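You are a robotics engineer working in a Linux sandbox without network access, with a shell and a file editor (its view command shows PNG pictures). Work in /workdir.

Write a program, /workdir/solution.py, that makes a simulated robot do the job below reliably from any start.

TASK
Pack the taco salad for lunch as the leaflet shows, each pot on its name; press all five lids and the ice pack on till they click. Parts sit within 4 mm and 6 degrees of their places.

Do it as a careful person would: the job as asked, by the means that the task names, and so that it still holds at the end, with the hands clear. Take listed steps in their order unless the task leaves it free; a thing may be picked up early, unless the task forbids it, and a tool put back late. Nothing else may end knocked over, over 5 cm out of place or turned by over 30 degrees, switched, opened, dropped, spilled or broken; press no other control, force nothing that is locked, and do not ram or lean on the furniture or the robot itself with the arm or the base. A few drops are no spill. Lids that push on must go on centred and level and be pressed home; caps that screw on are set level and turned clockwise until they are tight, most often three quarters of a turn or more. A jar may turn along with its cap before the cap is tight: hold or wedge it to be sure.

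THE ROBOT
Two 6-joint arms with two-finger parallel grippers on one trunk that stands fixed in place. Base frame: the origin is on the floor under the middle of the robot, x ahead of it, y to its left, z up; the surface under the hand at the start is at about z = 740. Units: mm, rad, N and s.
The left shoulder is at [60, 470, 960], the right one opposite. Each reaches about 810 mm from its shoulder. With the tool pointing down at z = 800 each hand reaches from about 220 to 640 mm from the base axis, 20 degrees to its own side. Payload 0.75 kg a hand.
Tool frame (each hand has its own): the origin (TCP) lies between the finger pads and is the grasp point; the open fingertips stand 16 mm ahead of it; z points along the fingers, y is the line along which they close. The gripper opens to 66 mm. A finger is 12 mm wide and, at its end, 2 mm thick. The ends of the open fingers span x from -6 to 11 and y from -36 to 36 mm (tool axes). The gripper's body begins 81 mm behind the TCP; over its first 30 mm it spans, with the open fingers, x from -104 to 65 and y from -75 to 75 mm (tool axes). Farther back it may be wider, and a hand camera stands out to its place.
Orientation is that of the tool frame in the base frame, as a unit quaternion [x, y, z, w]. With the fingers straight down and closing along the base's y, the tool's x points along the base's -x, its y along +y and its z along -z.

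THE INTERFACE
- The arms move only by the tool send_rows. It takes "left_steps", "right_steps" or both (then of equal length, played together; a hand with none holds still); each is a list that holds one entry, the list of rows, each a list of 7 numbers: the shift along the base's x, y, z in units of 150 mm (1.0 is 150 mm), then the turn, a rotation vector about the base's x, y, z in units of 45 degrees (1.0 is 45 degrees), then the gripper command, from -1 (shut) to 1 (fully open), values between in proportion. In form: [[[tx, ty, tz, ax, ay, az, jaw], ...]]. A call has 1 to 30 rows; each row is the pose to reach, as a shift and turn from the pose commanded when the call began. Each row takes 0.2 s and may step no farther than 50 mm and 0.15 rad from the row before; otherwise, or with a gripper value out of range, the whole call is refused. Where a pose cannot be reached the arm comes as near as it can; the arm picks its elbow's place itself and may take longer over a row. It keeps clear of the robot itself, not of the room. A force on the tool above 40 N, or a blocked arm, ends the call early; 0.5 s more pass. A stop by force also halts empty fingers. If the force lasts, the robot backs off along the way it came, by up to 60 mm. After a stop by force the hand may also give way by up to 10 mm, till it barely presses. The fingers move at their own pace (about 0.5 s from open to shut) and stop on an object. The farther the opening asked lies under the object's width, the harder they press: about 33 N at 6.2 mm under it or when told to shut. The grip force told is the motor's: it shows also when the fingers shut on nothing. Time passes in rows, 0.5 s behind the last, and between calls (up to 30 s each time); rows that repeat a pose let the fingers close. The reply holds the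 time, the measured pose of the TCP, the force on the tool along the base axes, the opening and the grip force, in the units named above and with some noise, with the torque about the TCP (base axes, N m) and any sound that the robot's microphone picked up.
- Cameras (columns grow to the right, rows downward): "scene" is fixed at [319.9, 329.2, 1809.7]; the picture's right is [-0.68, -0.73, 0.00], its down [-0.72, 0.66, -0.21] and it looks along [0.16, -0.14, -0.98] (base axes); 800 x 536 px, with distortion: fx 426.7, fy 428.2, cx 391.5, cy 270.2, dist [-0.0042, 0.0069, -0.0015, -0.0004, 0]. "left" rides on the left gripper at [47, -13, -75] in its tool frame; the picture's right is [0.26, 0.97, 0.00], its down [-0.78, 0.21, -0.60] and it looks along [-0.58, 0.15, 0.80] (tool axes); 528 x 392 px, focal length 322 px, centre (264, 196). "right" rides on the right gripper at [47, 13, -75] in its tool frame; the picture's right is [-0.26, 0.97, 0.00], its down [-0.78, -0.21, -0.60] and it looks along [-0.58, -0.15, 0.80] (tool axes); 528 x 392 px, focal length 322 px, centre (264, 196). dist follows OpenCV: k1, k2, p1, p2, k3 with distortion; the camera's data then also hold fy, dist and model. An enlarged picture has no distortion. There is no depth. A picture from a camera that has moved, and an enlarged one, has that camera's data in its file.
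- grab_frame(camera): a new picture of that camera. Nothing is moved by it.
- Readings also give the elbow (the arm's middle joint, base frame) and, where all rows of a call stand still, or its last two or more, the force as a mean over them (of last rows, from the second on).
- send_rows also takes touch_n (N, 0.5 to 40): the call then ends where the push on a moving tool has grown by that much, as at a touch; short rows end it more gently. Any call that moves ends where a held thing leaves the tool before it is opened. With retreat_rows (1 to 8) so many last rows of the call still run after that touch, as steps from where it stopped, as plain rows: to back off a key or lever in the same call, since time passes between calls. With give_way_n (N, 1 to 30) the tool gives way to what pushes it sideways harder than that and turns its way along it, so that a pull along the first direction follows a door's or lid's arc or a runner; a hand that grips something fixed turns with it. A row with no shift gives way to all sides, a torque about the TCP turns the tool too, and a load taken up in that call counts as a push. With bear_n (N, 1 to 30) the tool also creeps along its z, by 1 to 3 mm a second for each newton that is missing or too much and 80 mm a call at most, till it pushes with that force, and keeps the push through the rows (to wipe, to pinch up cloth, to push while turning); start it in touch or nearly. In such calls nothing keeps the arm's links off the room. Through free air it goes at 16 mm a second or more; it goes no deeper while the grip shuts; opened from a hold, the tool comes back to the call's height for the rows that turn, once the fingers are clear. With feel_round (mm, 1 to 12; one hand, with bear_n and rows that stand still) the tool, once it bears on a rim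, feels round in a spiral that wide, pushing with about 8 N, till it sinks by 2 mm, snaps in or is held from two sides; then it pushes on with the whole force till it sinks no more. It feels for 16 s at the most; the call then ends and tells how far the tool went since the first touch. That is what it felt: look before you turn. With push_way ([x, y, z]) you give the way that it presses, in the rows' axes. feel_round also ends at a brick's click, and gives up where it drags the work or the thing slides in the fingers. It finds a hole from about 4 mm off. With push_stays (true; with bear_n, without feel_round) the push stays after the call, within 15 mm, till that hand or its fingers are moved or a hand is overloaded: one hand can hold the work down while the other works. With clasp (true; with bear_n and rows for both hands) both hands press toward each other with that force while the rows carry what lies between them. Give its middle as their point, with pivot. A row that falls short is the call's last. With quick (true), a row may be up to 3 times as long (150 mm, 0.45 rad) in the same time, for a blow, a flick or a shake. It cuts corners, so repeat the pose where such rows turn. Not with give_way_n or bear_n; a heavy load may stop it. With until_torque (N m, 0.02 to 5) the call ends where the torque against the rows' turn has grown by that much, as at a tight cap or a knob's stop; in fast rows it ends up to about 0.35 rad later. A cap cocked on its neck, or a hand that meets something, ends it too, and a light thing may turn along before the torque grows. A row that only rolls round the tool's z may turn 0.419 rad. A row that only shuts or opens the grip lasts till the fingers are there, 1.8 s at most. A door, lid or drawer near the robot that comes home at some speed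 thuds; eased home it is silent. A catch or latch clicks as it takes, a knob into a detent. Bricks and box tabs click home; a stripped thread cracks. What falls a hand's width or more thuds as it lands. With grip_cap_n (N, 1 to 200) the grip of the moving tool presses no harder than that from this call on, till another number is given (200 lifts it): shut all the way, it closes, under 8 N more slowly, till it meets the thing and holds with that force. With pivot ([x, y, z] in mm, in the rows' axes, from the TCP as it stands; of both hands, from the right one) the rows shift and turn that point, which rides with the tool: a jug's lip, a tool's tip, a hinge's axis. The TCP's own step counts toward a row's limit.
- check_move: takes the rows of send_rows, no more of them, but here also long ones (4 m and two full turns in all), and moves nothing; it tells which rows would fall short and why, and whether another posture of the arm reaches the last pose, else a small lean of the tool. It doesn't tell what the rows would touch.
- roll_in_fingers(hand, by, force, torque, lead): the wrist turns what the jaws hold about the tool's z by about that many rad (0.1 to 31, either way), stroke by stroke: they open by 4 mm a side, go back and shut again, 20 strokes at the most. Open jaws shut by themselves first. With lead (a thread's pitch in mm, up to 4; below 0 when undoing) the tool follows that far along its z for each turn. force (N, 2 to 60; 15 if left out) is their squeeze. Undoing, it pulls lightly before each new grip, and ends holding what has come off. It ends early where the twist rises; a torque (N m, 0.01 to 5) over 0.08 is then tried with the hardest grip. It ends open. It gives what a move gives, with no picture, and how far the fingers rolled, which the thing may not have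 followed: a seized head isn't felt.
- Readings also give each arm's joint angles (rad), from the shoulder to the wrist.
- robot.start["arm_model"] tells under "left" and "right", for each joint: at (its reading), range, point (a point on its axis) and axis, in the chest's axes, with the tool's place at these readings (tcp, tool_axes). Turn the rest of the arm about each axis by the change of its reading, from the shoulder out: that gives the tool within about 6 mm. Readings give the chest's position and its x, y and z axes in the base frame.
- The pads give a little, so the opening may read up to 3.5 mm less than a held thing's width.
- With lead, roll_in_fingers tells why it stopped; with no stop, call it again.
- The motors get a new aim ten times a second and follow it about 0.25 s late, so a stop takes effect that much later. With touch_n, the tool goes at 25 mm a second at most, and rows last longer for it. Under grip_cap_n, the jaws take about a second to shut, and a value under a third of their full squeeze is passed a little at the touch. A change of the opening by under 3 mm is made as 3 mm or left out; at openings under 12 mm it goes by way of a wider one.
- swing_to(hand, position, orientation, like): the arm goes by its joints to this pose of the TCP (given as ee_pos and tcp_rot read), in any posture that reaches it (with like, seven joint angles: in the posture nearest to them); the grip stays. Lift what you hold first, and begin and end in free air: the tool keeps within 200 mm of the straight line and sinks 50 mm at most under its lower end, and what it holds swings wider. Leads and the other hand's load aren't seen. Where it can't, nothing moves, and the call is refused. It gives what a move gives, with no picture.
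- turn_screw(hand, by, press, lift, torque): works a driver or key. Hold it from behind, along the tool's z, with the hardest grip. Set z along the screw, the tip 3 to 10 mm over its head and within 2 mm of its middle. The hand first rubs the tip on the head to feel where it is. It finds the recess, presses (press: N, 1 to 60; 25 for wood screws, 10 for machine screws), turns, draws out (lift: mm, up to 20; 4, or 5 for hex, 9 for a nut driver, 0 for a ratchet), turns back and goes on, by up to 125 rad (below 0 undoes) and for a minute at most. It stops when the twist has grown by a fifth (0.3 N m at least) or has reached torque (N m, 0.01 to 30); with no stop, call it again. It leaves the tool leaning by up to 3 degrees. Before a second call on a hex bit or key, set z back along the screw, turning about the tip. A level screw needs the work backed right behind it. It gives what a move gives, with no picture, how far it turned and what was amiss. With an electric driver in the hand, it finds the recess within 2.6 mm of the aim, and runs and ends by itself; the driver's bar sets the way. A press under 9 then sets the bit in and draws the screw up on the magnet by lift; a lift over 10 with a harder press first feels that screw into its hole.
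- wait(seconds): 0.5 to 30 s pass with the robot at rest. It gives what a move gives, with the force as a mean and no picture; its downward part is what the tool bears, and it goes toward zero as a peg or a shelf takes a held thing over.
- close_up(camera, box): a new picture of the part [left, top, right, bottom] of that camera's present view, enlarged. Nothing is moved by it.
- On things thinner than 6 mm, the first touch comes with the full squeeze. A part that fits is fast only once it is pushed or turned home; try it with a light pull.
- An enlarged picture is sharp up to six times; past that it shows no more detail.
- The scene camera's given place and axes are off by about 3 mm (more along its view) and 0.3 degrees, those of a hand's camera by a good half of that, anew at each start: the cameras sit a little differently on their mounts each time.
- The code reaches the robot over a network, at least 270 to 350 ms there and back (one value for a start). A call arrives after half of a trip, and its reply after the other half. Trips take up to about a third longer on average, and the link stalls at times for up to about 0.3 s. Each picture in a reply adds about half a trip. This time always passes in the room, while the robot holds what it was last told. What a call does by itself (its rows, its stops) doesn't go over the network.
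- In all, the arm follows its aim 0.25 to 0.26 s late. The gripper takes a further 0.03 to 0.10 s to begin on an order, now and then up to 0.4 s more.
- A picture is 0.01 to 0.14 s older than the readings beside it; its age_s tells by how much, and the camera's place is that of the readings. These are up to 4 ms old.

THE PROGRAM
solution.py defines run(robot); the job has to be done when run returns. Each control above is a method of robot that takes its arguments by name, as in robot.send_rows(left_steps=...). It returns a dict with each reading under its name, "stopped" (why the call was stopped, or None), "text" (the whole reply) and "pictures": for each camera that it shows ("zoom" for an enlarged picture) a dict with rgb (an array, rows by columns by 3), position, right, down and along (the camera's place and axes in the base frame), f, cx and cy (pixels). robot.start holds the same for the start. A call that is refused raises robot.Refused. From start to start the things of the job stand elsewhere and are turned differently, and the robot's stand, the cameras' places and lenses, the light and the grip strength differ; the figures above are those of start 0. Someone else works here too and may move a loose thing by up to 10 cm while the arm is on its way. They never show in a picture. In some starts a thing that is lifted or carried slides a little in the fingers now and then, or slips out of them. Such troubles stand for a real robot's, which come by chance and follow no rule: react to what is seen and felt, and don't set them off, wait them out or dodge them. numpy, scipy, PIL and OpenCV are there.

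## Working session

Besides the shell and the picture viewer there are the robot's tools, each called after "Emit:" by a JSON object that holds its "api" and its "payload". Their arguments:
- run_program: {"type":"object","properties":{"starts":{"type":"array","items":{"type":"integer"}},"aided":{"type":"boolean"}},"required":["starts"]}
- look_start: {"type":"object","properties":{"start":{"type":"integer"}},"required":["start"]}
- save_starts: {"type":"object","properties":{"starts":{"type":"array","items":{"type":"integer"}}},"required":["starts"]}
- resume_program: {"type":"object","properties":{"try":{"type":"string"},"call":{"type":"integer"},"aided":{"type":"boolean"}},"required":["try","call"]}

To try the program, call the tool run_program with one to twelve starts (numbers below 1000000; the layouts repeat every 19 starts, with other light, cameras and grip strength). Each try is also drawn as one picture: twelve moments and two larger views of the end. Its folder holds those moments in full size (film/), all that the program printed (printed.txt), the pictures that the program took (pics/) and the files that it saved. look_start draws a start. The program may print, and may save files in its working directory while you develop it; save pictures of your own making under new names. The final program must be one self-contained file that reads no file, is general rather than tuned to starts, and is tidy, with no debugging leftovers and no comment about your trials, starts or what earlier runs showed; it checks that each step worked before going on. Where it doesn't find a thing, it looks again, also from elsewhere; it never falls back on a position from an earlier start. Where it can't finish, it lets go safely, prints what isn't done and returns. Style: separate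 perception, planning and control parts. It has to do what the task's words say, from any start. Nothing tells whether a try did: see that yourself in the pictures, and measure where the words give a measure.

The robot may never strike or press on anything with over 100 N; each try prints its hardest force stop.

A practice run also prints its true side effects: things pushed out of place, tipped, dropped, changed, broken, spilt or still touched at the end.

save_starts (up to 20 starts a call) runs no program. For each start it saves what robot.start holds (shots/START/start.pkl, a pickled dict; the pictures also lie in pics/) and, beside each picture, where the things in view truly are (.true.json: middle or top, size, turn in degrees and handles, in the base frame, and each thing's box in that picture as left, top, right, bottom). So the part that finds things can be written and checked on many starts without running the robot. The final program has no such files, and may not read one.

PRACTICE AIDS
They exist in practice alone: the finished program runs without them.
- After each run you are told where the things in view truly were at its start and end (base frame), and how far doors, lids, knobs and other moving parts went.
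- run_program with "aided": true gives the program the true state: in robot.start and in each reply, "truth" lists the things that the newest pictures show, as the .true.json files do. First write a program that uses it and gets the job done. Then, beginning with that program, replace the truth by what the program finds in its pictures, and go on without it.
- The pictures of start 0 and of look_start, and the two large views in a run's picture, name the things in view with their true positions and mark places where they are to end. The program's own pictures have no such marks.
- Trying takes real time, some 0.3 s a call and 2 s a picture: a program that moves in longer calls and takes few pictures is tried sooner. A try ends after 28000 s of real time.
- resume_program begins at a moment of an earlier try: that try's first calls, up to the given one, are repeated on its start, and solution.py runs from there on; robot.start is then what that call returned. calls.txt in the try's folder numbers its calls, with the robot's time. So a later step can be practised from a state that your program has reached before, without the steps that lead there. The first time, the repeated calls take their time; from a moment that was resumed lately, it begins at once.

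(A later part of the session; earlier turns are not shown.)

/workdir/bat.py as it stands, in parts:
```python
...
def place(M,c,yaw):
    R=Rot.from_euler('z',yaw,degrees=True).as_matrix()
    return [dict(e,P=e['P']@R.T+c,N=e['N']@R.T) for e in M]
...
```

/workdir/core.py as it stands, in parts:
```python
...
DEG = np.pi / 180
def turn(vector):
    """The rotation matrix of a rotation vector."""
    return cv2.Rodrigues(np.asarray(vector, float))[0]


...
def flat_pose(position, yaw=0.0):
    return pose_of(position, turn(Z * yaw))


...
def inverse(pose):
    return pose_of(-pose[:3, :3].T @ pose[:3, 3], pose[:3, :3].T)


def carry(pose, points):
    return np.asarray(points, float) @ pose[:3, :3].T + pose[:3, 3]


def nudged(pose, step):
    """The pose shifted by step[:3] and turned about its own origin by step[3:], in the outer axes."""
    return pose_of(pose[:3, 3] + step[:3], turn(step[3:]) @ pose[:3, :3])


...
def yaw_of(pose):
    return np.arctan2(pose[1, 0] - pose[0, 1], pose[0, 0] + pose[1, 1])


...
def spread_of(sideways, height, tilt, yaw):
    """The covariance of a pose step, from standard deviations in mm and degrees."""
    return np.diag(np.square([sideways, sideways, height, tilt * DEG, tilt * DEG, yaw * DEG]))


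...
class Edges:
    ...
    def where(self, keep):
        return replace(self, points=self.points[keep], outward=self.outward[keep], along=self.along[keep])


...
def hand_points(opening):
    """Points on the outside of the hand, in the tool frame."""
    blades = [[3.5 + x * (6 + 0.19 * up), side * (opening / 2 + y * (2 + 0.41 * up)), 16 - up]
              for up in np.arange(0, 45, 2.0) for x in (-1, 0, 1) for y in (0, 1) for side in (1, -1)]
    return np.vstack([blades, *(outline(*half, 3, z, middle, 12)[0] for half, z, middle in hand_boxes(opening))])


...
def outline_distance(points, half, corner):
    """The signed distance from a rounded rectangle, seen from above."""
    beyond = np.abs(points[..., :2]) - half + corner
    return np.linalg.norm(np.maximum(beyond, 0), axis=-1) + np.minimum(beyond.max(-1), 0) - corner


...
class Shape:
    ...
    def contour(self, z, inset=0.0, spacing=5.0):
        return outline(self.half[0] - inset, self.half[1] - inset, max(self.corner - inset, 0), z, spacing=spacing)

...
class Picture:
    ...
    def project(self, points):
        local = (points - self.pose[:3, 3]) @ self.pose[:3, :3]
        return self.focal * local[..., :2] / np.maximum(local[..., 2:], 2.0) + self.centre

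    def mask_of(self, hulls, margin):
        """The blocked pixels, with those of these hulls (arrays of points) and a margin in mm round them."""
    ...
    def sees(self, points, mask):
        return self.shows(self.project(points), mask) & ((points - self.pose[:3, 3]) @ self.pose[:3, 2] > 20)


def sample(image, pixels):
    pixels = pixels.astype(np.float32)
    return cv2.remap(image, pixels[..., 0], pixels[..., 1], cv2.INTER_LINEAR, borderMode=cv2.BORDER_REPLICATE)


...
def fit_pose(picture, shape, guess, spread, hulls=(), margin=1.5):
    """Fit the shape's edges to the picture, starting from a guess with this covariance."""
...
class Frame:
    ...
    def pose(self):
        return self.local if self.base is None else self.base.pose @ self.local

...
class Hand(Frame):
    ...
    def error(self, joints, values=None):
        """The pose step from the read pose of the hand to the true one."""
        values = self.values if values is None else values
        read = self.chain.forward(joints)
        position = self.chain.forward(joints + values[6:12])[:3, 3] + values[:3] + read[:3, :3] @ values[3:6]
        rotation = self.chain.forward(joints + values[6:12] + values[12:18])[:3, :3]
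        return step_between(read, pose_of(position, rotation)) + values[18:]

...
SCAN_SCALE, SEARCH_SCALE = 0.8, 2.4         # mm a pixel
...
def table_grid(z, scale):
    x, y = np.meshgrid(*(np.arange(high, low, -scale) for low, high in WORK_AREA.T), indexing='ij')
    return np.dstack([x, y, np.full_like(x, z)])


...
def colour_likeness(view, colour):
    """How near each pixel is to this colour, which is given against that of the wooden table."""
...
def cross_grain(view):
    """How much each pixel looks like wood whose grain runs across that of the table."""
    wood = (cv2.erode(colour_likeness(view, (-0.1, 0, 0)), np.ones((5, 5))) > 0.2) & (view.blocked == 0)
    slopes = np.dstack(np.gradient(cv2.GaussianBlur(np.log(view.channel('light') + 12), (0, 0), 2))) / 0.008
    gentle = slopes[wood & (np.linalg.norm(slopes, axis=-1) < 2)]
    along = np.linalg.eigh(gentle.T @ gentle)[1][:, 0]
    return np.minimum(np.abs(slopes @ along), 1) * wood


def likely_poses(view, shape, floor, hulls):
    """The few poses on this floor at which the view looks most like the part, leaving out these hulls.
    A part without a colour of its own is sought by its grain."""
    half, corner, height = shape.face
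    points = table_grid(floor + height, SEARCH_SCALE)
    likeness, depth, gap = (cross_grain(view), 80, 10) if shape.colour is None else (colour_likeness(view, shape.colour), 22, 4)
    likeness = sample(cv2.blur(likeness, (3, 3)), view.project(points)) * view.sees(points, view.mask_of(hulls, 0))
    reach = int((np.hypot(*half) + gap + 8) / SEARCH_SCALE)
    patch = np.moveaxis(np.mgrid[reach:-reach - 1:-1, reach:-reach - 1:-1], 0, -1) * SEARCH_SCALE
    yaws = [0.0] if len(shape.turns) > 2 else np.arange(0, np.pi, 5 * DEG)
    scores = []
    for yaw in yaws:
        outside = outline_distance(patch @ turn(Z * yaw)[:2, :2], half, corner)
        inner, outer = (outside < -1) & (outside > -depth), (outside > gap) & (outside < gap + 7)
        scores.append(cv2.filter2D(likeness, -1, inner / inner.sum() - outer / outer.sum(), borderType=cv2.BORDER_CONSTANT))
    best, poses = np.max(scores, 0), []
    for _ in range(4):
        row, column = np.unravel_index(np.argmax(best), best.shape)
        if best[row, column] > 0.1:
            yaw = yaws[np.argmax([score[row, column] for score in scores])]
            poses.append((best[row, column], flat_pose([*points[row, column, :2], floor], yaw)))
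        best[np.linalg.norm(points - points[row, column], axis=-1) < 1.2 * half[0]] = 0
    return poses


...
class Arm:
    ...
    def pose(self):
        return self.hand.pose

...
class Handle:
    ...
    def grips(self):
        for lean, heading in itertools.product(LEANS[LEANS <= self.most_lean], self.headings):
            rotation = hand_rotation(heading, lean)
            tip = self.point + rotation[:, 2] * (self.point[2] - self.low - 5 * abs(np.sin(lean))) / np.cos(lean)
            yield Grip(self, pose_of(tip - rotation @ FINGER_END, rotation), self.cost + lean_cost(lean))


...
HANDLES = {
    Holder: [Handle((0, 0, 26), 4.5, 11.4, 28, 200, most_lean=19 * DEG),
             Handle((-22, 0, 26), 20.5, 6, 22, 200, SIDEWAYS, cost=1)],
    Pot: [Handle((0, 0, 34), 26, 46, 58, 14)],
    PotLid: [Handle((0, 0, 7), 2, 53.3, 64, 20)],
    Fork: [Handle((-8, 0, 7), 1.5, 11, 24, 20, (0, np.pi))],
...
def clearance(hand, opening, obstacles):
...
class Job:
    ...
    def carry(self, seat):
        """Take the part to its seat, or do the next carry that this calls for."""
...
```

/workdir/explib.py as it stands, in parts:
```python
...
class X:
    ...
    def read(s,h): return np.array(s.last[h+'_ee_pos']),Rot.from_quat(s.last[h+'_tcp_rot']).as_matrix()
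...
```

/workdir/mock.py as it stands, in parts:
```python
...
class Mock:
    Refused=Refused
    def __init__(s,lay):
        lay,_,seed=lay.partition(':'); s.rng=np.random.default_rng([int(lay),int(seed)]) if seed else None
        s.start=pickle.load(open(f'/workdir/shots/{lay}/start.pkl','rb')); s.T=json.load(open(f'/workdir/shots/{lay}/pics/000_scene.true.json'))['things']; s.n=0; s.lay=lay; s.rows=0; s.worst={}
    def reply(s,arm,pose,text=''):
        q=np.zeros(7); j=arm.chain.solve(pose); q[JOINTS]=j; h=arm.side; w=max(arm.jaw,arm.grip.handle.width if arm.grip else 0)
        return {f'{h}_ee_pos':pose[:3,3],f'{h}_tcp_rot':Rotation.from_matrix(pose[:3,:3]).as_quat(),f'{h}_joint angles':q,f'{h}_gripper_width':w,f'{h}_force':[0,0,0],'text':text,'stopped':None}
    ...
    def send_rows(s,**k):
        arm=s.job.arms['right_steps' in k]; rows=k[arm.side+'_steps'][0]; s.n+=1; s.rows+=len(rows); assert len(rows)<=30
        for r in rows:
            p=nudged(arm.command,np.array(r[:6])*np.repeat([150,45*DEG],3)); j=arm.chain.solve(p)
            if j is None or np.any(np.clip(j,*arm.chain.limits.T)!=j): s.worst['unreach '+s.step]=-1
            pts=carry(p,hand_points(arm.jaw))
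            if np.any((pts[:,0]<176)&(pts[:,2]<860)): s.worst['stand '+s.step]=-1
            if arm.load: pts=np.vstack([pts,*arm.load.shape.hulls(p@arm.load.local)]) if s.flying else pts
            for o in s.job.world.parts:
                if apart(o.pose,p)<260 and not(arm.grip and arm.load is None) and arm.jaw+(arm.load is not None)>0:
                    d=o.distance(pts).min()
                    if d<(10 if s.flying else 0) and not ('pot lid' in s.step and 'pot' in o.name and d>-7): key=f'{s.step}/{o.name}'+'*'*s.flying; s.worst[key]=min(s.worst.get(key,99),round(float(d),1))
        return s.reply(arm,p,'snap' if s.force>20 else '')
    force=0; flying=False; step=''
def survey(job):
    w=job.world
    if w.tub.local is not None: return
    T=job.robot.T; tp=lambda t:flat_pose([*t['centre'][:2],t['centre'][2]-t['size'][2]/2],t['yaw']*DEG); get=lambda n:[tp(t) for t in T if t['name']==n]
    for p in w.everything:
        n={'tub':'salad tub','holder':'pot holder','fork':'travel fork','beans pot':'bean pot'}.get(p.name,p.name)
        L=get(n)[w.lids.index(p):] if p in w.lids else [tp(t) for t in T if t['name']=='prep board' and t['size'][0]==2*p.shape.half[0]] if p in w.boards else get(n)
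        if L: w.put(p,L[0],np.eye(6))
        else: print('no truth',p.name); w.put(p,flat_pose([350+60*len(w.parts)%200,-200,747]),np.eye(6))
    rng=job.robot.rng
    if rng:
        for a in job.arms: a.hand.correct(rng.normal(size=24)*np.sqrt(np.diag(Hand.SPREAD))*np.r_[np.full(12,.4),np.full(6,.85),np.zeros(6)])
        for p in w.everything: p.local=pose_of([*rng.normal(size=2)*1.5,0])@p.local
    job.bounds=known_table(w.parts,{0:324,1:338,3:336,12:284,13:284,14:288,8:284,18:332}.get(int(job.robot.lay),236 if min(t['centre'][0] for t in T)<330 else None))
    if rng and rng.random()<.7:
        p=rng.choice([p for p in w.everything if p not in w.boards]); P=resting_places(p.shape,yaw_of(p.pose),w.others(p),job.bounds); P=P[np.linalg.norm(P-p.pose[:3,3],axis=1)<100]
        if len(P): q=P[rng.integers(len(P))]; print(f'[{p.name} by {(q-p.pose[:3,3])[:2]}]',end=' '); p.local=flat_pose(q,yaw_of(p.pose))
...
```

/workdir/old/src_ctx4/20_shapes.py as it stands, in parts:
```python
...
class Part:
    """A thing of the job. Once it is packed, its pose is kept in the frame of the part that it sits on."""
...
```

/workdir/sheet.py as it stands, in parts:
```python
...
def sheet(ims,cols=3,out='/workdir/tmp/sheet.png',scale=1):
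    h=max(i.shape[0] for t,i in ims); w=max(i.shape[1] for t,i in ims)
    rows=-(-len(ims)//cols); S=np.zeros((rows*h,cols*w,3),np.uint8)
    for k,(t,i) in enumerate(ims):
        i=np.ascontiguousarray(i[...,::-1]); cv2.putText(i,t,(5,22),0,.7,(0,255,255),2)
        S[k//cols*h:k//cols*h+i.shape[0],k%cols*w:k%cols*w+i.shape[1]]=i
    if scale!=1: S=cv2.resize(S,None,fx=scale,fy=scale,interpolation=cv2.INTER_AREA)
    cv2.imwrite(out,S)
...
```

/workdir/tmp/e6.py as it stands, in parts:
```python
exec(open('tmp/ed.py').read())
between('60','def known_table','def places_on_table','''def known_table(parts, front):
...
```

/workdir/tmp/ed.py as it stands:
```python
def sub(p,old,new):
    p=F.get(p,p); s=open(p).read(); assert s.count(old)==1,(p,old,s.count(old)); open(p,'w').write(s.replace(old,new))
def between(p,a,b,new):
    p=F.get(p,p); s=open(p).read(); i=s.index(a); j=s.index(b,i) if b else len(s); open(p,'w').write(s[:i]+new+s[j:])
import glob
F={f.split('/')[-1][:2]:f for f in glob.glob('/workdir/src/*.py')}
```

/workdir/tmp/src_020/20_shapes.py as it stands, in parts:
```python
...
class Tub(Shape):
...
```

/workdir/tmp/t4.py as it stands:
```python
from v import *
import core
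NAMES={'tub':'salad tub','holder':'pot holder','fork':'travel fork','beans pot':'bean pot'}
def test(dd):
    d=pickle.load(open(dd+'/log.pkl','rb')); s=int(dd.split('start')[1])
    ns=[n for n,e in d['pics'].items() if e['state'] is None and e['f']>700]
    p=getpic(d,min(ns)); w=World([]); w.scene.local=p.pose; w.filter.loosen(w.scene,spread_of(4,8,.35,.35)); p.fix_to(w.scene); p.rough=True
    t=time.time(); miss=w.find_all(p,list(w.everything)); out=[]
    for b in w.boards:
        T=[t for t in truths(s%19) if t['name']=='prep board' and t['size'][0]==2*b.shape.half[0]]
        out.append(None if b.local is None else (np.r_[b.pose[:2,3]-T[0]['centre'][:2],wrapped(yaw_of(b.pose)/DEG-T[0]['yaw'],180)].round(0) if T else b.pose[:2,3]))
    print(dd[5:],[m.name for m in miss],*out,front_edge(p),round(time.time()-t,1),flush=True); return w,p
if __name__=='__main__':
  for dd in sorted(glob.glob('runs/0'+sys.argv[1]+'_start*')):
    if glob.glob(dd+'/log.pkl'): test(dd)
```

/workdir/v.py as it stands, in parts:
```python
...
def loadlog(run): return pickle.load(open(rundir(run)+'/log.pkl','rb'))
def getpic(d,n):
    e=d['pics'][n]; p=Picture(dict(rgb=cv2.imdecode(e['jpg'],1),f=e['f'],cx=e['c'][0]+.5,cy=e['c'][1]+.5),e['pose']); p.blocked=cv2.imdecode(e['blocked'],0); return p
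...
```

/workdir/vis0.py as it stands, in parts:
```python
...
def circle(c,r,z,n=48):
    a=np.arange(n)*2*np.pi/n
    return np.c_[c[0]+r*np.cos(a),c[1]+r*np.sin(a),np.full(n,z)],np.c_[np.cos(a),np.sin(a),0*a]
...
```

```bash
cd /workdir && cat > tmp/e1.py <<'EOF'
exec(open('tmp/ed.py').read())
sub('40','(cross_grain(view), 80, 10)','(cross_grain(view), 80, 16)')
sub('40','(np.hypot(*half) + gap + 8)','(np.hypot(*half) + 3 * gap)')
sub('40','(outside < gap + 7)','(outside < 2.75 * gap)')
EOF
python3 tmp/e1.py; ./r -c pass; (./r tmp/t4.py 19 > tmp/m1.txt 2>&1 & sleep 1; ./r tmp/t4.py 20 > tmp/m2.txt 2>&1; wait); cat tmp/m1.txt tmp/m2.txt
```

```text
019_start19 [] [-7. -3. -0.] [-14.  75.   2.] 328.0 7.9
019_start20 [] [ 1. -2. -0.] [-2.  0.  0.] 336.0 8.7
019_start22 [] [-1. -6.  0.] [ 464.35  349.37] 336.0 8.9
019_start23 [] [-1. -5. -0.] [-33.  25. -90.] 232.0 8.7
019_start26 [] [-1. -3. -0.] [-22. -48. -90.] 232.0 8.0
019_start27 ['beans pot'] [ 0. -5.  0.] [-1. -3.  0.] 284.0 7.8
019_start28 ['mince pot', 'beans pot', 'tomato pot', 'grey board', 'wooden board'] None None 236.0 8.3
019_start29 [] [ 3. -0.  0.] [-26. -32. -85.] 240.0 7.9
019_start31 [] [-0. -7. -0.] [ 1. -5. -0.] 288.0 8.1
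019_start33 [] [ 4. -6.  0.] [ 3. -3. -0.] 288.0 8.1
019_start35 ['wooden board'] [ 1.  0.  1.] None 236.0 8.9
019_start37 [] [-2. -6. -0.] [-1. -4.  0.] 332.0 7.6
020_start38 [] [-2. -7.  0.] [-4. -3.  0.] 332.0 8.1
020_start39 [] [ 5. -6. -0.] [ 5. -4.  0.] 340.0 9.5
020_start40 [] [-0. -4.  0.] [-13.  27.  90.] 240.0 8.9
020_start41 [] [-2. -1.  1.] [ 462.29  353.53] 332.0 9.2
020_start44 [] [-1. -2. -0.] [-4. -1.  0.] 284.0 8.5
020_start46 ['pot lid', 'pot lid', 'ice pack', 'fork'] [ 6. -0.  1.] [ 7. -1.  0.] 292.0 8.8
020_start47 ['wooden board'] [ 0. -5. -0.] None 240.0 8.5
020_start49 [] [-1. -2.  0.] [  -2. -118.   -1.] 284.0 9.3
020_start50 [] [ 2. -6.  0.] [ 0. -4.  0.] 284.0 7.8
020_start51 [] [-0. -2.  0.] [-19. -52. -88.] 284.0 8.6
020_start53 [] [ 2. -5.  0.] [-16.  26. -90.] 236.0 8.8
020_start56 [] [-2. -1.  0.] [-5.  1.  0.] 332.0 6.0
```

```bash
cd /workdir && cat > tmp/t8.py <<'EOF'
import sys; A=sys.argv[1:]; sys.argv=['x','20']
exec(open('tmp/t4.py').read().split("if __name__")[0])
ims=[]
for s in A:
    w,p=test(f'runs/{s}'.replace('_','_start')); b=w.boards[1]
    hulls=[h for o in w.parts if o not in w.boards for h in o.shape.hulls(o.pose)]
    im=np.repeat((cross_grain(p)*(p.mask_of(hulls,0)==0)*255).astype(np.uint8)[...,None],3,2)
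    for k,(sc,q) in enumerate(likely_poses(p,b.shape,740,hulls)):
        print(round(sc,2),q[:2,3],yaw_of(q)/DEG)
        if k==0:
            for u in p.project(carry(q,b.shape.contour(7)[0])): cv2.circle(im,tuple(u.astype(int)),3,(255,0,0),-1)
    ims.append((str(s),cv2.resize(im[:,:900],None,fx=.6,fy=.6,interpolation=cv2.INTER_AREA)))
sheet(ims,3)
EOF
./r tmp/t8.py 019_23 019_19 020_40 020_47 020_49 020_53
```

```text
019_start23 [] [-1. -5. -0.] [-33.  25. -90.] 232.0 5.5
0.4 [ 336.8  322.4] 10.0
0.26 [ 339.2  190.4] 70.0
0.22 [ 344.  -440.8] 0.0
0.18 [ 341.6  454.4] 160.0
019_start19 [] [-7. -3. -0.] [-14.  75.   2.] 328.0 5.3
0.33 [ 435.2  341.6] 0.0
0.29 [ 428.   473.6] 94.99999999999999
0.22 [ 284.    34.4] 94.99999999999999
0.2 [ 401.6 -388. ] 90.0
020_start40 [] [-0. -4.  0.] [-13.  27.  90.] 240.0 5.6
0.38 [ 327.2  336.8] 0.0
0.23 [ 353.6  207.2] 160.0
0.2 [ 732.8  524. ] 175.0
0.18 [ 742.4 -246.4] 165.0
020_start47 ['wooden board'] [ 0. -5. -0.] None 240.0 5.5
0.33 [ 336.8  382.4] 10.0
0.25 [ 382.4  507.2] 119.99999999999999
0.23 [ 552.8   22.4] 175.0
0.18 [749.6 -95.2] 0.0
020_start49 [] [-1. -2.  0.] [  -2. -118.   -1.] 284.0 5.6
0.38 [ 389.6  279.2] 70.0
0.25 [ 408.8  147.2] 80.0
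0.18 [ 416.   408.8] 119.99999999999999
0.14 [ 478.4 -126.4] 144.99999999999997
020_start53 [] [ 2. -5.  0.] [-16.  26. -90.] 236.0 5.5
0.43 [ 336.8  231.2] 0.0
0.25 [ 339.2   99.2] 0.0
0.2 [ 329.6  363.2] 110.0
0.15 [ 471.2  120.8] 165.0
```

View /workdir/tmp/sheet.png

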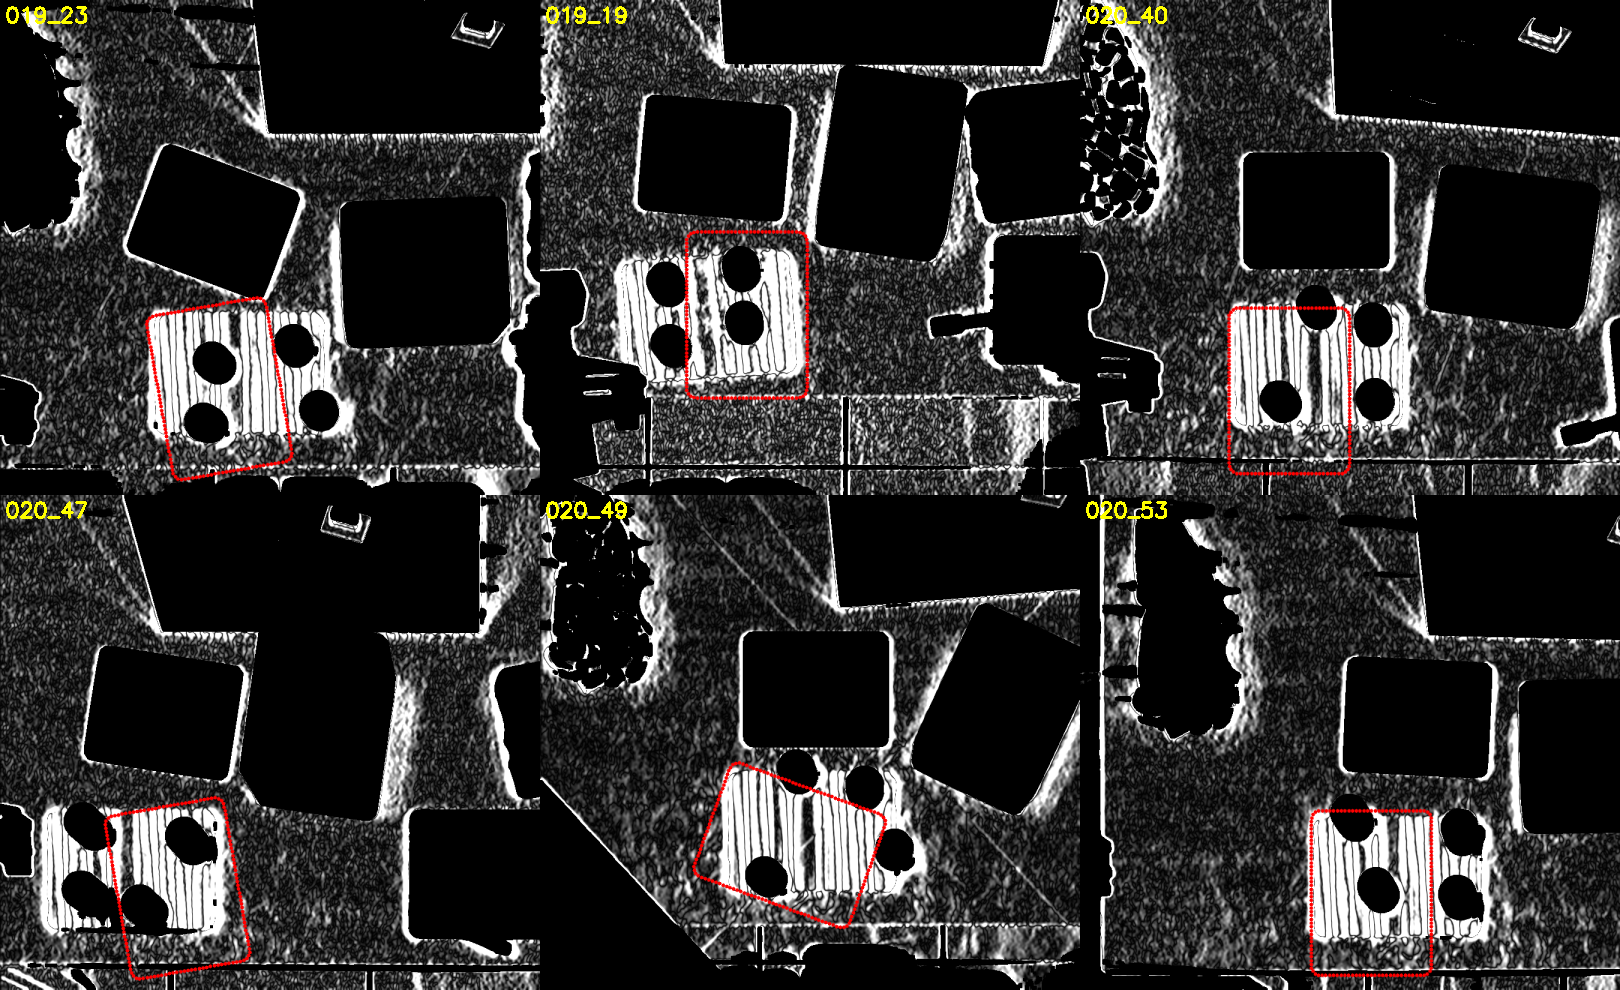

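```bash
cd /workdir && cat > tmp/t9.py <<'EOF'
import sys; A=sys.argv[1:]; sys.argv=['x','20']
exec(open('tmp/t4.py').read().split("if __name__")[0])
w,view=test('runs/020_start40'); b=w.boards[1]; shape=b.shape
hulls=[h for o in w.parts if o not in w.boards for h in o.shape.hulls(o.pose)]
half,corner,height=shape.face; print(half,corner,height)
points=table_grid(747,SEARCH_SCALE); L=cross_grain(view); print(L.dtype,L.shape,L.max())
L=sample(cv2.blur(L,(3,3)),view.project(points))*view.sees(points,view.mask_of(hulls,0))
for c,yaw in (((360,300),90),((327,337),0)):
    o=outline_distance(carry(inverse(flat_pose([*c,747],yaw*DEG)),points),half,corner)
    print(c,L[(o<-1)].mean(),L[(o>16)&(o<44)].mean())
reach=76; patch=np.moveaxis(np.mgrid[reach:-reach-1:-1,reach:-reach-1:-1],0,-1)*SEARCH_SCALE
for c,yaw in (((360,300),90),((327,337),0)):
    o=outline_distance(patch@turn(Z*yaw*DEG)[:2,:2],half,corner); i,u=(o<-1)&(o>-80),(o>16)&(o<44)
    S=cv2.filter2D(L,-1,i/i.sum()-u/u.sum(),borderType=cv2.BORDER_CONSTANT); k=np.unravel_index(np.argmin(np.linalg.norm(points[...,:2]-c,axis=-1)),S.shape); print(S[k],S.max(),points[np.unravel_index(S.argmax(),S.shape)])
cv2.imwrite('tmp/sheet.png',cv2.resize(np.hstack([L*255,np.clip(S*400,0,255)]).astype(np.uint8),None,fx=1.5,fy=1.5))
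print(cv2.__version__)
EOF
./r tmp/t9.py
```

```text
020_start40 [] [-0. -4.  0.] [-13.  27.  90.] 240.0 5.8
(110.0, 80.0) 12.0 7.0
float32 (825, 1425) 1.0
(360, 300) 0.57757115 0.25620025
(327, 337) 0.5523358 0.22791405
0.3206847 0.34173635 [ 351.2  296.   747. ]
0.38182718 0.38182718 [ 327.2  336.8  747. ]
4.12.0
```

```bash
cd /workdir && cat > tmp/e1.py <<'EOF'
exec(open('tmp/ed.py').read())
sub('40','return np.minimum(np.abs(slopes @ along), 1) * wood','return (np.minimum(np.abs(slopes @ along), 1) - 0.6) * wood')
sub('40','"""How much each pixel looks like wood whose grain runs across that of the table."""','"""Above zero where the view shows wood whose grain runs across that of the table, below on other wood."""')
EOF
python3 tmp/e1.py; ./r -c pass; (./r tmp/t4.py 19 > tmp/m1.txt 2>&1 & sleep 1; ./r tmp/t4.py 20 > tmp/m2.txt 2>&1; wait); cat tmp/m1.txt tmp/m2.txt
```

```text
019_start19 [] [-7. -2. -0.] [-5. -1.  0.] 324.0 9.2
019_start20 [] [ 1. -2. -0.] [-2.  0.  0.] 336.0 8.9
019_start22 [] [-1. -6.  0.] [ 464.28  349.41] 336.0 8.7
019_start23 [] [-1. -4. -0.] [-2. -3.  0.] 232.0 9.2
019_start26 [] [-1. -2. -0.] [-1.  0.  0.] 232.0 9.3
019_start27 ['beans pot'] [ 0. -5.  0.] [-1. -3.  0.] 284.0 8.7
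019_start28 ['mince pot', 'beans pot', 'tomato pot', 'grey board'] None [  -0. -484.    0.] 236.0 10.1
019_start29 [] [ 2.  0.  0.] [ 3. -1. -0.] 240.0 9.0
019_start31 [] [-0. -7. -0.] [ 1. -5. -0.] 288.0 9.2
019_start33 [] [ 4. -6.  0.] [ 3. -7. -0.] 288.0 8.6
019_start35 [] [ 1.  0.  1.] [-2. -1.  0.] 236.0 8.9
019_start37 [] [-2. -6. -0.] [-1. -4.  0.] 332.0 7.8
020_start38 [] [-2. -7.  0.] [-4. -3.  0.] 332.0 8.5
020_start39 [] [ 5. -6. -0.] [ 5. -4.  0.] 340.0 8.6
020_start40 [] [-0. -3.  0.] [ 3. -1. -0.] 236.0 8.7
020_start41 [] [-2. -1.  1.] [ 462.18  353.61] 332.0 9.2
020_start44 [] [-1. -2. -0.] [-4. -2.  0.] 284.0 9.5
020_start46 ['pot lid', 'pot lid', 'ice pack', 'fork'] [ 6. -0.  1.] [ 7. -1.  0.] 292.0 8.8
020_start47 [] [-0. -5. -0.] [ 4. -6. -0.] 240.0 8.2
020_start49 [] [-1. -2.  0.] [-1.  0. -0.] 284.0 8.9
020_start50 [] [ 2. -6.  0.] [ 0. -4.  0.] 284.0 8.6
020_start51 [] [-1. -1.  0.] [-1.  1. -0.] 284.0 8.6
020_start53 [] [ 1. -4.  0.] [ 0. -3.  0.] 236.0 8.9
020_start56 [] [-2. -1.  0.] [-5.  1.  0.] 332.0 9.3
```

```bash
cd /workdir && ./r tmp/t8.py 019_28 019_27 020_46 019_22 | grep -v "^0.1"; cp tmp/sheet.png tmp/sheet1.png; cat > tmp/t6.py <<'EOF'
from v import *
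d=loadlog('019_28'); n=min(n for n,e in d['pics'].items() if e['state'] is None and e['f']>700); p=getpic(d,n)
a=cv2.resize(p.rgb,None,fx=.6,fy=.6,interpolation=cv2.INTER_AREA)
b=cv2.resize(np.repeat((colour_likeness(p,(0.12, -0.26, -0.43))*255).astype(np.uint8)[...,None],3,2),None,fx=.6,fy=.6,interpolation=cv2.INTER_AREA)
sheet([('28',a),('grey',b)],2)
EOF
./r tmp/t6.py
```

```text
019_start28 ['mince pot', 'beans pot', 'tomato pot', 'grey board'] None [  -0. -484.    0.] 236.0 5.3
0.39 [ 562.4 -148. ] 94.99999999999999
0.34 [ 353.6  442.4] 90.0
0.26 [ 524.   190.4] 80.0
0.26 [358.4 -16. ] 90.0
019_start27 ['beans pot'] [ 0. -5.  0.] [-1. -3.  0.] 284.0 5.3
0.43 [ 408.8  291.2] 90.0
0.34 [ 615.2 -174.4] 90.0
0.31 [ 406.4 -172. ] 90.0
0.29 [ 610.4  317.6] 84.99999999999999
020_start46 ['pot lid', 'pot lid', 'ice pack', 'fork'] [ 6. -0.  1.] [ 7. -1.  0.] 292.0 5.1
0.5 [ 413.6  296. ] 90.0
0.32 [ 622.4 -181.6] 94.99999999999999
0.28 [ 416.  -323.2] 29.999999999999996
0.24 [ 708.8  567.2] 175.0
019_start22 [] [-1. -6.  0.] [ 464.28  349.41] 336.0 5.3
0.44 [ 456.8  348.8] 90.0
0.33 [ 572.   106.4] 5.0
0.31 [ 680.  -176.8] 100.0
0.29 [ 459.2 -234.4] 90.0
```

View /workdir/tmp/sheet.png

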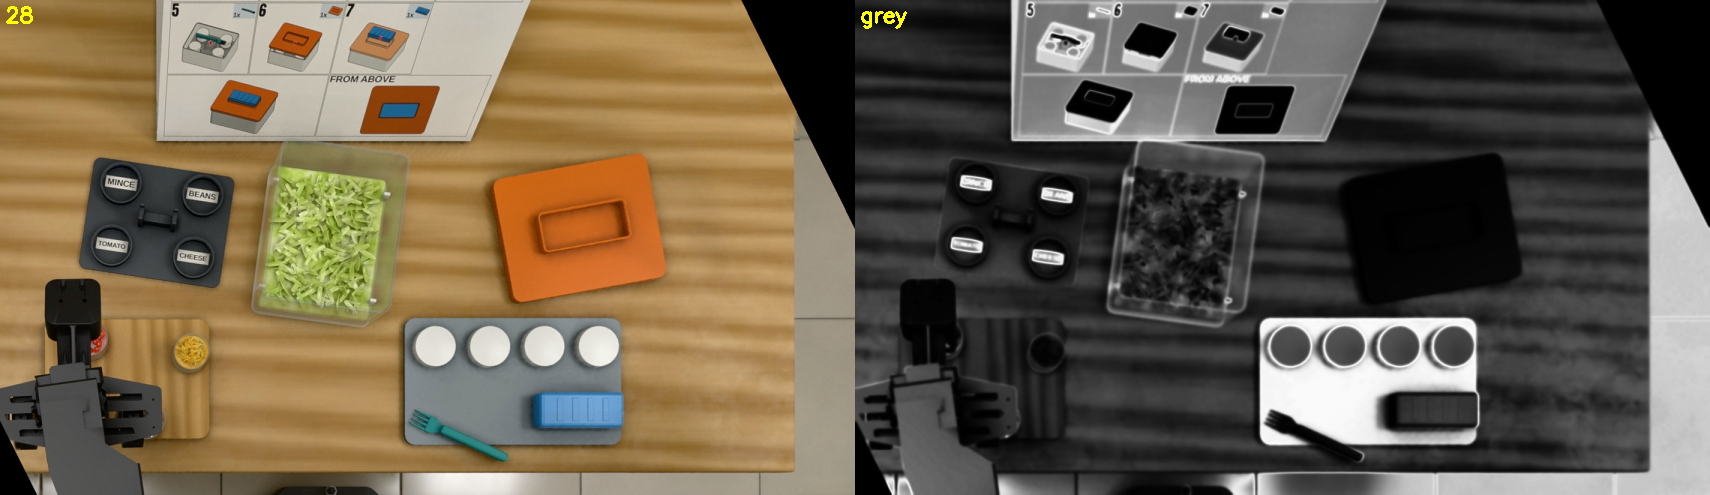

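```bash
cd /workdir && cat > tmp/e1.py <<'EOF'
exec(open('tmp/ed.py').read())
sub('40','return (np.minimum(np.abs(slopes @ along), 1) - 0.6) * wood','return np.minimum(np.abs(slopes @ along), 1) * wood - 0.55')
sub('40','runs across that of the table, below on other wood."""','runs across that of the table, below elsewhere."""')
EOF
python3 tmp/e1.py; cat > tmp/t9.py <<'EOF'
import sys; A=sys.argv[1:]; sys.argv=['x','20']
exec(open('tmp/t4.py').read().split("if __name__")[0])
w,view=test('runs/019_start28'); b=w.boards[0]; shape=b.shape
for o in w.parts: print(o.name,o.pose[:3,3])
hulls=[h for o in w.parts if o not in w.boards for h in o.shape.hulls(o.pose)]
for sc,q in likely_poses(view,shape,740,hulls):
    f=fit_pose(view,shape,q,spread_of(5,2,.2,3),hulls); print(sc,q[:2,3],yaw_of(q)/DEG,f.found,f.sought,f.pose[:2,3])
EOF
./r tmp/t9.py
```

```text
019_start28 ['mince pot', 'beans pot', 'tomato pot', 'grey board', 'wooden board'] None None 236.0 5.1
tub lid [ 559.33 -154.29  740.  ]
holder [ 568.96  408.73  740.01]
tub [ 536.67  191.15  740.01]
pot lid [400.81 -31.89 744.45]
pot lid [ 400.75   40.28  744.45]
pot lid [ 400.86 -104.07  744.28]
pot lid [ 400.81 -175.99  744.51]
ice pack [ 316.17 -148.6   744.75]
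fork [ 280.84    6.15  744.9 ]
cheese pot [ 389.4   365.79  744.87]
0.45198855 [291.2 -66.4] 90.0 12 81 [290.75 -69.04]
0.3935064 [ 291.2 -376. ] 90.0 0 110 [ 291.2 -376. ]
0.29636574 [ 761.6  267.2] 90.0 46 101 [ 763.97  264.36]
0.27667806 [ 473.6 -433.6] 0.0 0 103 [ 473.6 -433.6]
```

```bash
cd /workdir && cat > tmp/e1.py <<'EOF'
exec(open('tmp/ed.py').read())
sub('40','return np.minimum(np.abs(slopes @ along), 1) * wood - 0.55','return np.minimum(np.abs(slopes @ along), 1) * wood')
sub('40','"""Above zero where the view shows wood whose grain runs across that of the table, below elsewhere."""','"""How much each pixel looks like wood whose grain runs across that of the table."""')
sub('40','''    likeness = sample(cv2.blur(likeness, (3, 3)), view.project(points)) * view.sees(points, view.mask_of(hulls, 0))
''','''    hidden = 0.6 if isinstance(shape, Board) else 0.0       # a board may well go on under other things
    likeness = np.where(view.sees(points, view.mask_of(hulls, 0)), sample(cv2.blur(likeness, (3, 3)), view.project(points)), hidden)
''')
EOF
python3 tmp/e1.py; ./r -c pass; (./r tmp/t4.py 19 > tmp/m1.txt 2>&1 & sleep 1; ./r tmp/t4.py 20 > tmp/m2.txt 2>&1; wait); cat tmp/m1.txt tmp/m2.txt; ./r tmp/t4.py '1[78]'
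```

```text
019_start19 [] [-7. -2. -0.] [-5. -1.  0.] 324.0 9.1
019_start20 [] [ 1. -2. -0.] [-2.  0.  0.] 336.0 9.1
019_start22 [] [-1. -6.  0.] [ 464.22  349.38] 336.0 9.8
019_start23 [] [-1. -4. -0.] [-2. -3.  0.] 232.0 9.1
019_start26 [] [-1. -2. -0.] [-1.  0.  0.] 232.0 8.7
019_start27 ['beans pot'] [ 0. -5.  0.] [-1. -3.  0.] 284.0 7.8
019_start28 ['mince pot', 'beans pot', 'tomato pot', 'wooden board'] [-1. -6.  0.] None 236.0 7.8
019_start29 [] [ 2.  0.  0.] [ 3. -1. -0.] 240.0 10.0
019_start31 [] [-0. -7. -0.] [ 1. -5. -0.] 288.0 8.5
019_start33 [] [ 4. -6. -0.] [ 3. -7. -0.] 288.0 9.0
019_start35 [] [ 1.  0.  1.] [-2. -1.  0.] 236.0 9.2
019_start37 [] [-2. -6. -0.] [-1. -4.  0.] 332.0 8.7
020_start38 [] [-2. -7.  0.] [-4. -3.  0.] 332.0 8.9
020_start39 [] [ 5. -6. -0.] [ 5. -4.  0.] 340.0 8.7
020_start40 [] [-0. -3.  0.] [ 3. -1. -0.] 236.0 8.3
020_start41 [] [-2. -1.  1.] [ 462.18  353.61] 332.0 8.5
020_start44 [] [-1. -2. -0.] [-4. -2.  0.] 284.0 8.5
020_start46 ['pot lid', 'pot lid', 'ice pack', 'fork'] [ 6. -0.  1.] [ 7. -2.  0.] 292.0 8.6
020_start47 [] [-0. -5. -0.] [ 4. -6. -0.] 236.0 8.5
020_start49 [] [-1. -2.  0.] [-1.  0. -0.] 284.0 8.7
020_start50 [] [ 2. -6.  0.] [ 0. -4.  0.] 284.0 8.7
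020_start51 [] [-1. -1.  0.] [-1.  1. -0.] 284.0 8.2
020_start53 [] [ 1. -4.  0.] [ 0. -3.  0.] 236.0 9.5
020_start56 [] [-2. -1.  0.] [-5.  1.  0.] 332.0 9.4
017_start16 [] [-0.  2.  1.] [-2.  1.  0.] 232.0 5.5
017_start32 ['holder', 'tub', 'pot lid', 'pot lid', 'pot lid', 'pot lid', 'fork', 'mince pot', 'beans pot', 'tomato pot', 'cheese pot', 'grey board', 'wooden board'] None None 284.0 5.0
017_start4 [] [-1. -5. -0.] [-2. -3.  0.] 236.0 5.4
```

```bash
cd /workdir && python3 - <<'EOF'
s=open('mock.py').read()
s=s.replace("""    def __init__(s,lay):
""","""    def __init__(s,lay):
""")
s=s.replace("s.n=0; s.lay=lay;","s.T+=[dict(name='prep board',centre=[465,353,743.5],size=[220,160,7],yaw=-92)]*(lay=='3'); s.n=0; s.lay=lay;")
s=s.replace("{0:324,1:338,3:336,12:284,13:284,14:288,8:284,18:332}","{0:328,1:338,3:334,12:284,13:284,14:288,8:288,18:332,6:284,11:284}")
s=s.replace("""            if arm.load: pts=""","""            if j is not None: p=nudged(p,arm.hand.error(j)); pts=carry(p,hand_points(arm.jaw))
            if arm.load: pts=""")
s=s.replace("""        return s.reply(arm,p,'snap'""","""        return s.reply(arm,nudged(arm.command,np.array(r[:6])*np.repeat([150,45*DEG],3)),'snap'""")
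open('mock.py','w').write(s)
EOF
./r -c pass; (python3 mock.py 3 3:1 3:2 3:3 3:4 3:5 > tmp/m1.txt 2>&1 &  python3 mock.py 0:1 0:2 1:1 1:2 18:1 18:2 > tmp/m2.txt 2>&1; wait); cat tmp/m1.txt tmp/m2.txt
```

```text
3 ho:L6p(1) mi:L18(1) be:L12(1) to:L6(2) ch:L6(2) po:R36(9) Trouble: there is no way to carry the pot lid
Trouble: there is no way to carry the pot lid
Not packed: tub lid, pot lid, pot lid, pot lid, ice pack, fork
   tub [451.4  67.4] 176 calls 171 rows 1535 {} 51
3:1 ho:L12p(1) mi:L24(2) be:L12(1) to:L6(2) ch:L6(2) po:R36(10) Trouble: there is no way to carry the pot lid
Trouble: there is no way to carry the pot lid
Not packed: tub lid, pot lid, pot lid, pot lid, ice pack, fork
   tub [451.4  66.5] 176 calls 171 rows 1546 {} 55
3:2 [holder by [43.8 -6.8]] ho:L18p(2) mi:L18(1) be:L12(1) to:L6(2) ch:L6(2) po:R36(11) fo:R18(2)> po:R0(0)> Trouble: there is no way to carry the pot lid
Trouble: there is no way to carry the pot lid
Not packed: tub lid, pot lid, pot lid, pot lid, ice pack, fork
   tub [451.4  68.5] 176 calls 209 rows 1859 {} 76
3:3 ho:L12(1) mi:L6(2) be:L12(2) to:L12(1) ch:L18(1) fo:R24(3)> po:R6(0)> Trouble: there is no way to carry the pot lid
Trouble: there is no way to carry the pot lid
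Not packed: tub lid, pot lid, pot lid, pot lid, pot lid, ice pack, fork
   tub [451.4  67.1] 176 calls 176 rows 1621 {} 75
3:4 [pot lid by [-18.6   4.1]] ho:L6p(1) mi:L18(1) be:L12(1) to:L6(2) ch:L6(2) po:R36(11) Trouble: there is no way to carry the pot lid
Trouble: there is no way to carry the pot lid
Not packed: tub lid, pot lid, pot lid, pot lid, ice pack, fork
   tub [451.4  65.6] 176 calls 172 rows 1570 {} 43
3:5 [tub lid by [-38.3  36.5]] ho:L6p(1) mi:L18(1) be:L12(1) to:L6(2) ch:L6(2) po:R30(5) po:R36(10) po:R12(2) po:R24(3) Trouble: there is no way to carry the fork
Trouble: there is no way to carry the fork
Not packed: tub lid, ice pack, fork
   tub [451.4  66.5] 176 calls 278 rows 2283 {} 53
0:1 [pot lid by [76.8  9.6]] ho:L12p(2) mi:L24(2) be:L12(1) to:L24(2) ch:L6(2) po:L24(3) po:L24(3) po:R6(0)> po:L24(2) po:R6(0)> po:L12(1) fo:L6(0) tu:R36p(15)> tu:L24(3) ic:R18(1)> ic:L6(1) The lunch is packed.
   tub [547.3 189. ] 3 calls 447 rows 3672 {'carry tub lid/tub lid': -0.9} 22
0:2 [mince pot by [  2.1 -92.4]] ho:L0(1) mi:L6(2) be:L6(2) to:L12(1) ch:L12(1) po:R18(1)> po:L6(1) po:L12(2) po:R12(0)> po:L12(1) po:R12(0)> po:L12(1) fo:L6(4) tu:R42p(20)> tu:L24(2) ic:R0(0)> ic:L18(2) The lunch is packed.
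   tub [534.6 162.2] 27 calls 467 rows 3818 {} 26
1:1 [pot lid by [-19.4  -0.3]] ho:L12p(1) mi:L12(1) be:L12(1) to:L12(2) ch:L6(2) fo:R0(0)> po:R12(1)> po:L18(1) po:R6(0)> po:L12(2) po:R0(0)> po:L18(1) po:R24(4) fo:R0(1)> fo:L6(1) tu:R30p(10)> tu:L24(4) ic:R0(0)> ic:L12(1) The lunch is packed.
   tub [445.8 128.3] 0 calls 507 rows 4219 {} 44
1:2 [cheese pot by [-20.5  48.7]] ho:L12p(2) mi:L18(1) be:L12(1) to:L12(2) ch:L6(2) fo:R6(0)> po:R18(1)> po:L18(3) po:R6(0)> po:L18(2) po:R24(4) po:R0(0)> po:L18(1) fo:R6(1)> fo:L18(2) tu:R30p(10)> tu:L30(7) ic:R0(0)> ic:L18(2) The lunch is packed.
   tub [448.6 128.1] 0 calls 507 rows 4223 {} 43
18:1 [tub by [ 33.8 -12.5]] ho:L12p(1) mi:L12(1) be:L18(1) to:L6(2) ch:L12(2) po:R18(1)> po:L12(1) po:R6(0)> po:L6(2) po:R6(0)> po:L18(1) po:R6(0)> po:L6(1) fo:L6(4) ic:R6(1)> tu:R30p(8)> tu:L24(2) ic:R18(1)> ic:L0(1) The lunch is packed.
   tub [528.6 161.5] -77 calls 507 rows 4221 {} 29
18:2 [fork by [-23.8  80.4]] ho:L6p(1) mi:L12(1) be:L18(1) to:L6(2) ch:L12(2) po:L30(6) po:R6(0)> po:L12(2) po:R0(0)> po:L18(1) po:R0(0)> po:L12(1) Trouble: there is no way to carry the fork
Trouble: there is no way to carry the fork
Not packed: tub lid, ice pack, fork
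   tub [533.8 155.8] -89 calls 335 rows 2753 {} 56
```

```bash
cd /workdir
grep -n "def hand_boxes" -A28 src/20_shapes.py src/10_geometry.py | cut -d- -f2- | head -50; cat > tmp/t10.py <<'EOF'
from off import *
tub=Part('tub',Tub())
print('lean: least distance of the tub wall from the part, for a wall square to the direction a (0 = toward the shoulder)')
for cls,z in ((PotLid,740),(PotLid,747),(Fork,747)):
  for g in HANDLES[cls][0].grips():
    lean=np.arccos(-g.hand[2,2])/DEG
    if g.hand[0,2]<0 or g.hand[0,0]>0: continue
    hand=flat_pose([0,0,z])@g.hand; out=[]
    for a in (0,30,60,90,120,180):
        u=np.array([-np.cos(a*DEG),np.sin(a*DEG)])
        for d in range(200,10,-4):
            tub.local=flat_pose([*(u*(d+80)),740],np.arctan2(u[1],u[0])+np.pi/2)
            if clearance(hand,g.handle.opening,[tub])<4: break
        out.append(d+4)
    print(cls.__name__,z,round(lean),out)
EOF
./r tmp/t10.py
```

```text
src/20_shapes.py:79:def hand_boxes(opening):
80-    """The fingers' carriage, the camera and the body, in the tool frame: half sizes, front face and middle."""
81-    return [((21, opening / 2 + 42), -34, (0, 0)), ((19, 35), -66, (49, 0)), ((84.5, 75), -81, (-19.5, 0))]
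82-
83-
84-@cache
85-def hand_points(opening):
86-    """Points on the outside of the hand, in the tool frame."""
87-    blades = [[3.5 + x * (6 + 0.19 * up), side * (opening / 2 + y * (2 + 0.41 * up)), 16 - up]
88-              for up in np.arange(0, 45, 2.0) for x in (-1, 0, 1) for y in (0, 1) for side in (1, -1)]
89-    return np.vstack([blades, *(outline(*half, 3, z, middle, 12)[0] for half, z, middle in hand_boxes(opening))])
90-
91-
92-class Fingers:
93-    """The open fingers, in the tool frame."""
94-
95-    def __init__(self, opening):
96-        self.half = opening / 2
97-
98-    def edges(self, eye):
99-        edges = []
100-        for side in (1, -1):
101-            y = side * self.half
102-            edges += [straight_edges([-1.45, y, 16], [8.4, y, 16], -side * Y, 6, 'light', 1, 20),
103-                      straight_edges([-1.45, y, 16], [-9.85, y, -24], -X - side * Y, 14, 'light', 1, 20),
104-                      straight_edges([8.4, y + side * 1.3, 16], [16.6, y + side * 18.15, -24], X + Z, 14, 'light', 1, 20)]
105-        return edges
106-
107-
lean: least distance of the tub wall from the part, for a wall square to the direction a (0 = toward the shoulder)
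PotLid 740 0 [72, 76, 76, 80, 80, 32]
PotLid 740 6 [80, 100, 100, 80, 76, 24]
PotLid 740 12 [88, 108, 108, 80, 72, 20]
PotLid 740 18 [100, 120, 116, 80, 72, 16]
PotLid 740 24 [112, 132, 120, 80, 68, 16]
PotLid 740 30 [128, 144, 128, 80, 64, 16]
PotLid 740 36 [144, 160, 136, 80, 64, 16]
PotLid 747 0 [72, 76, 76, 80, 80, 32]
PotLid 747 6 [80, 84, 80, 80, 76, 24]
PotLid 747 12 [88, 108, 108, 80, 72, 20]
PotLid 747 18 [96, 120, 112, 80, 72, 16]
PotLid 747 24 [108, 128, 120, 80, 68, 16]
PotLid 747 30 [124, 140, 128, 80, 64, 16]
PotLid 747 36 [140, 156, 136, 80, 64, 16]
Fork 747 0 [80, 84, 72, 60, 60, 24]
Fork 747 6 [88, 92, 76, 60, 56, 16]
Fork 747 12 [96, 116, 112, 80, 52, 16]
Fork 747 18 [104, 124, 116, 80, 48, 16]
Fork 747 24 [116, 136, 124, 80, 48, 16]
Fork 747 30 [132, 148, 132, 80, 44, 16]
Fork 747 36 [148, 164, 140, 80, 40, 16]
```

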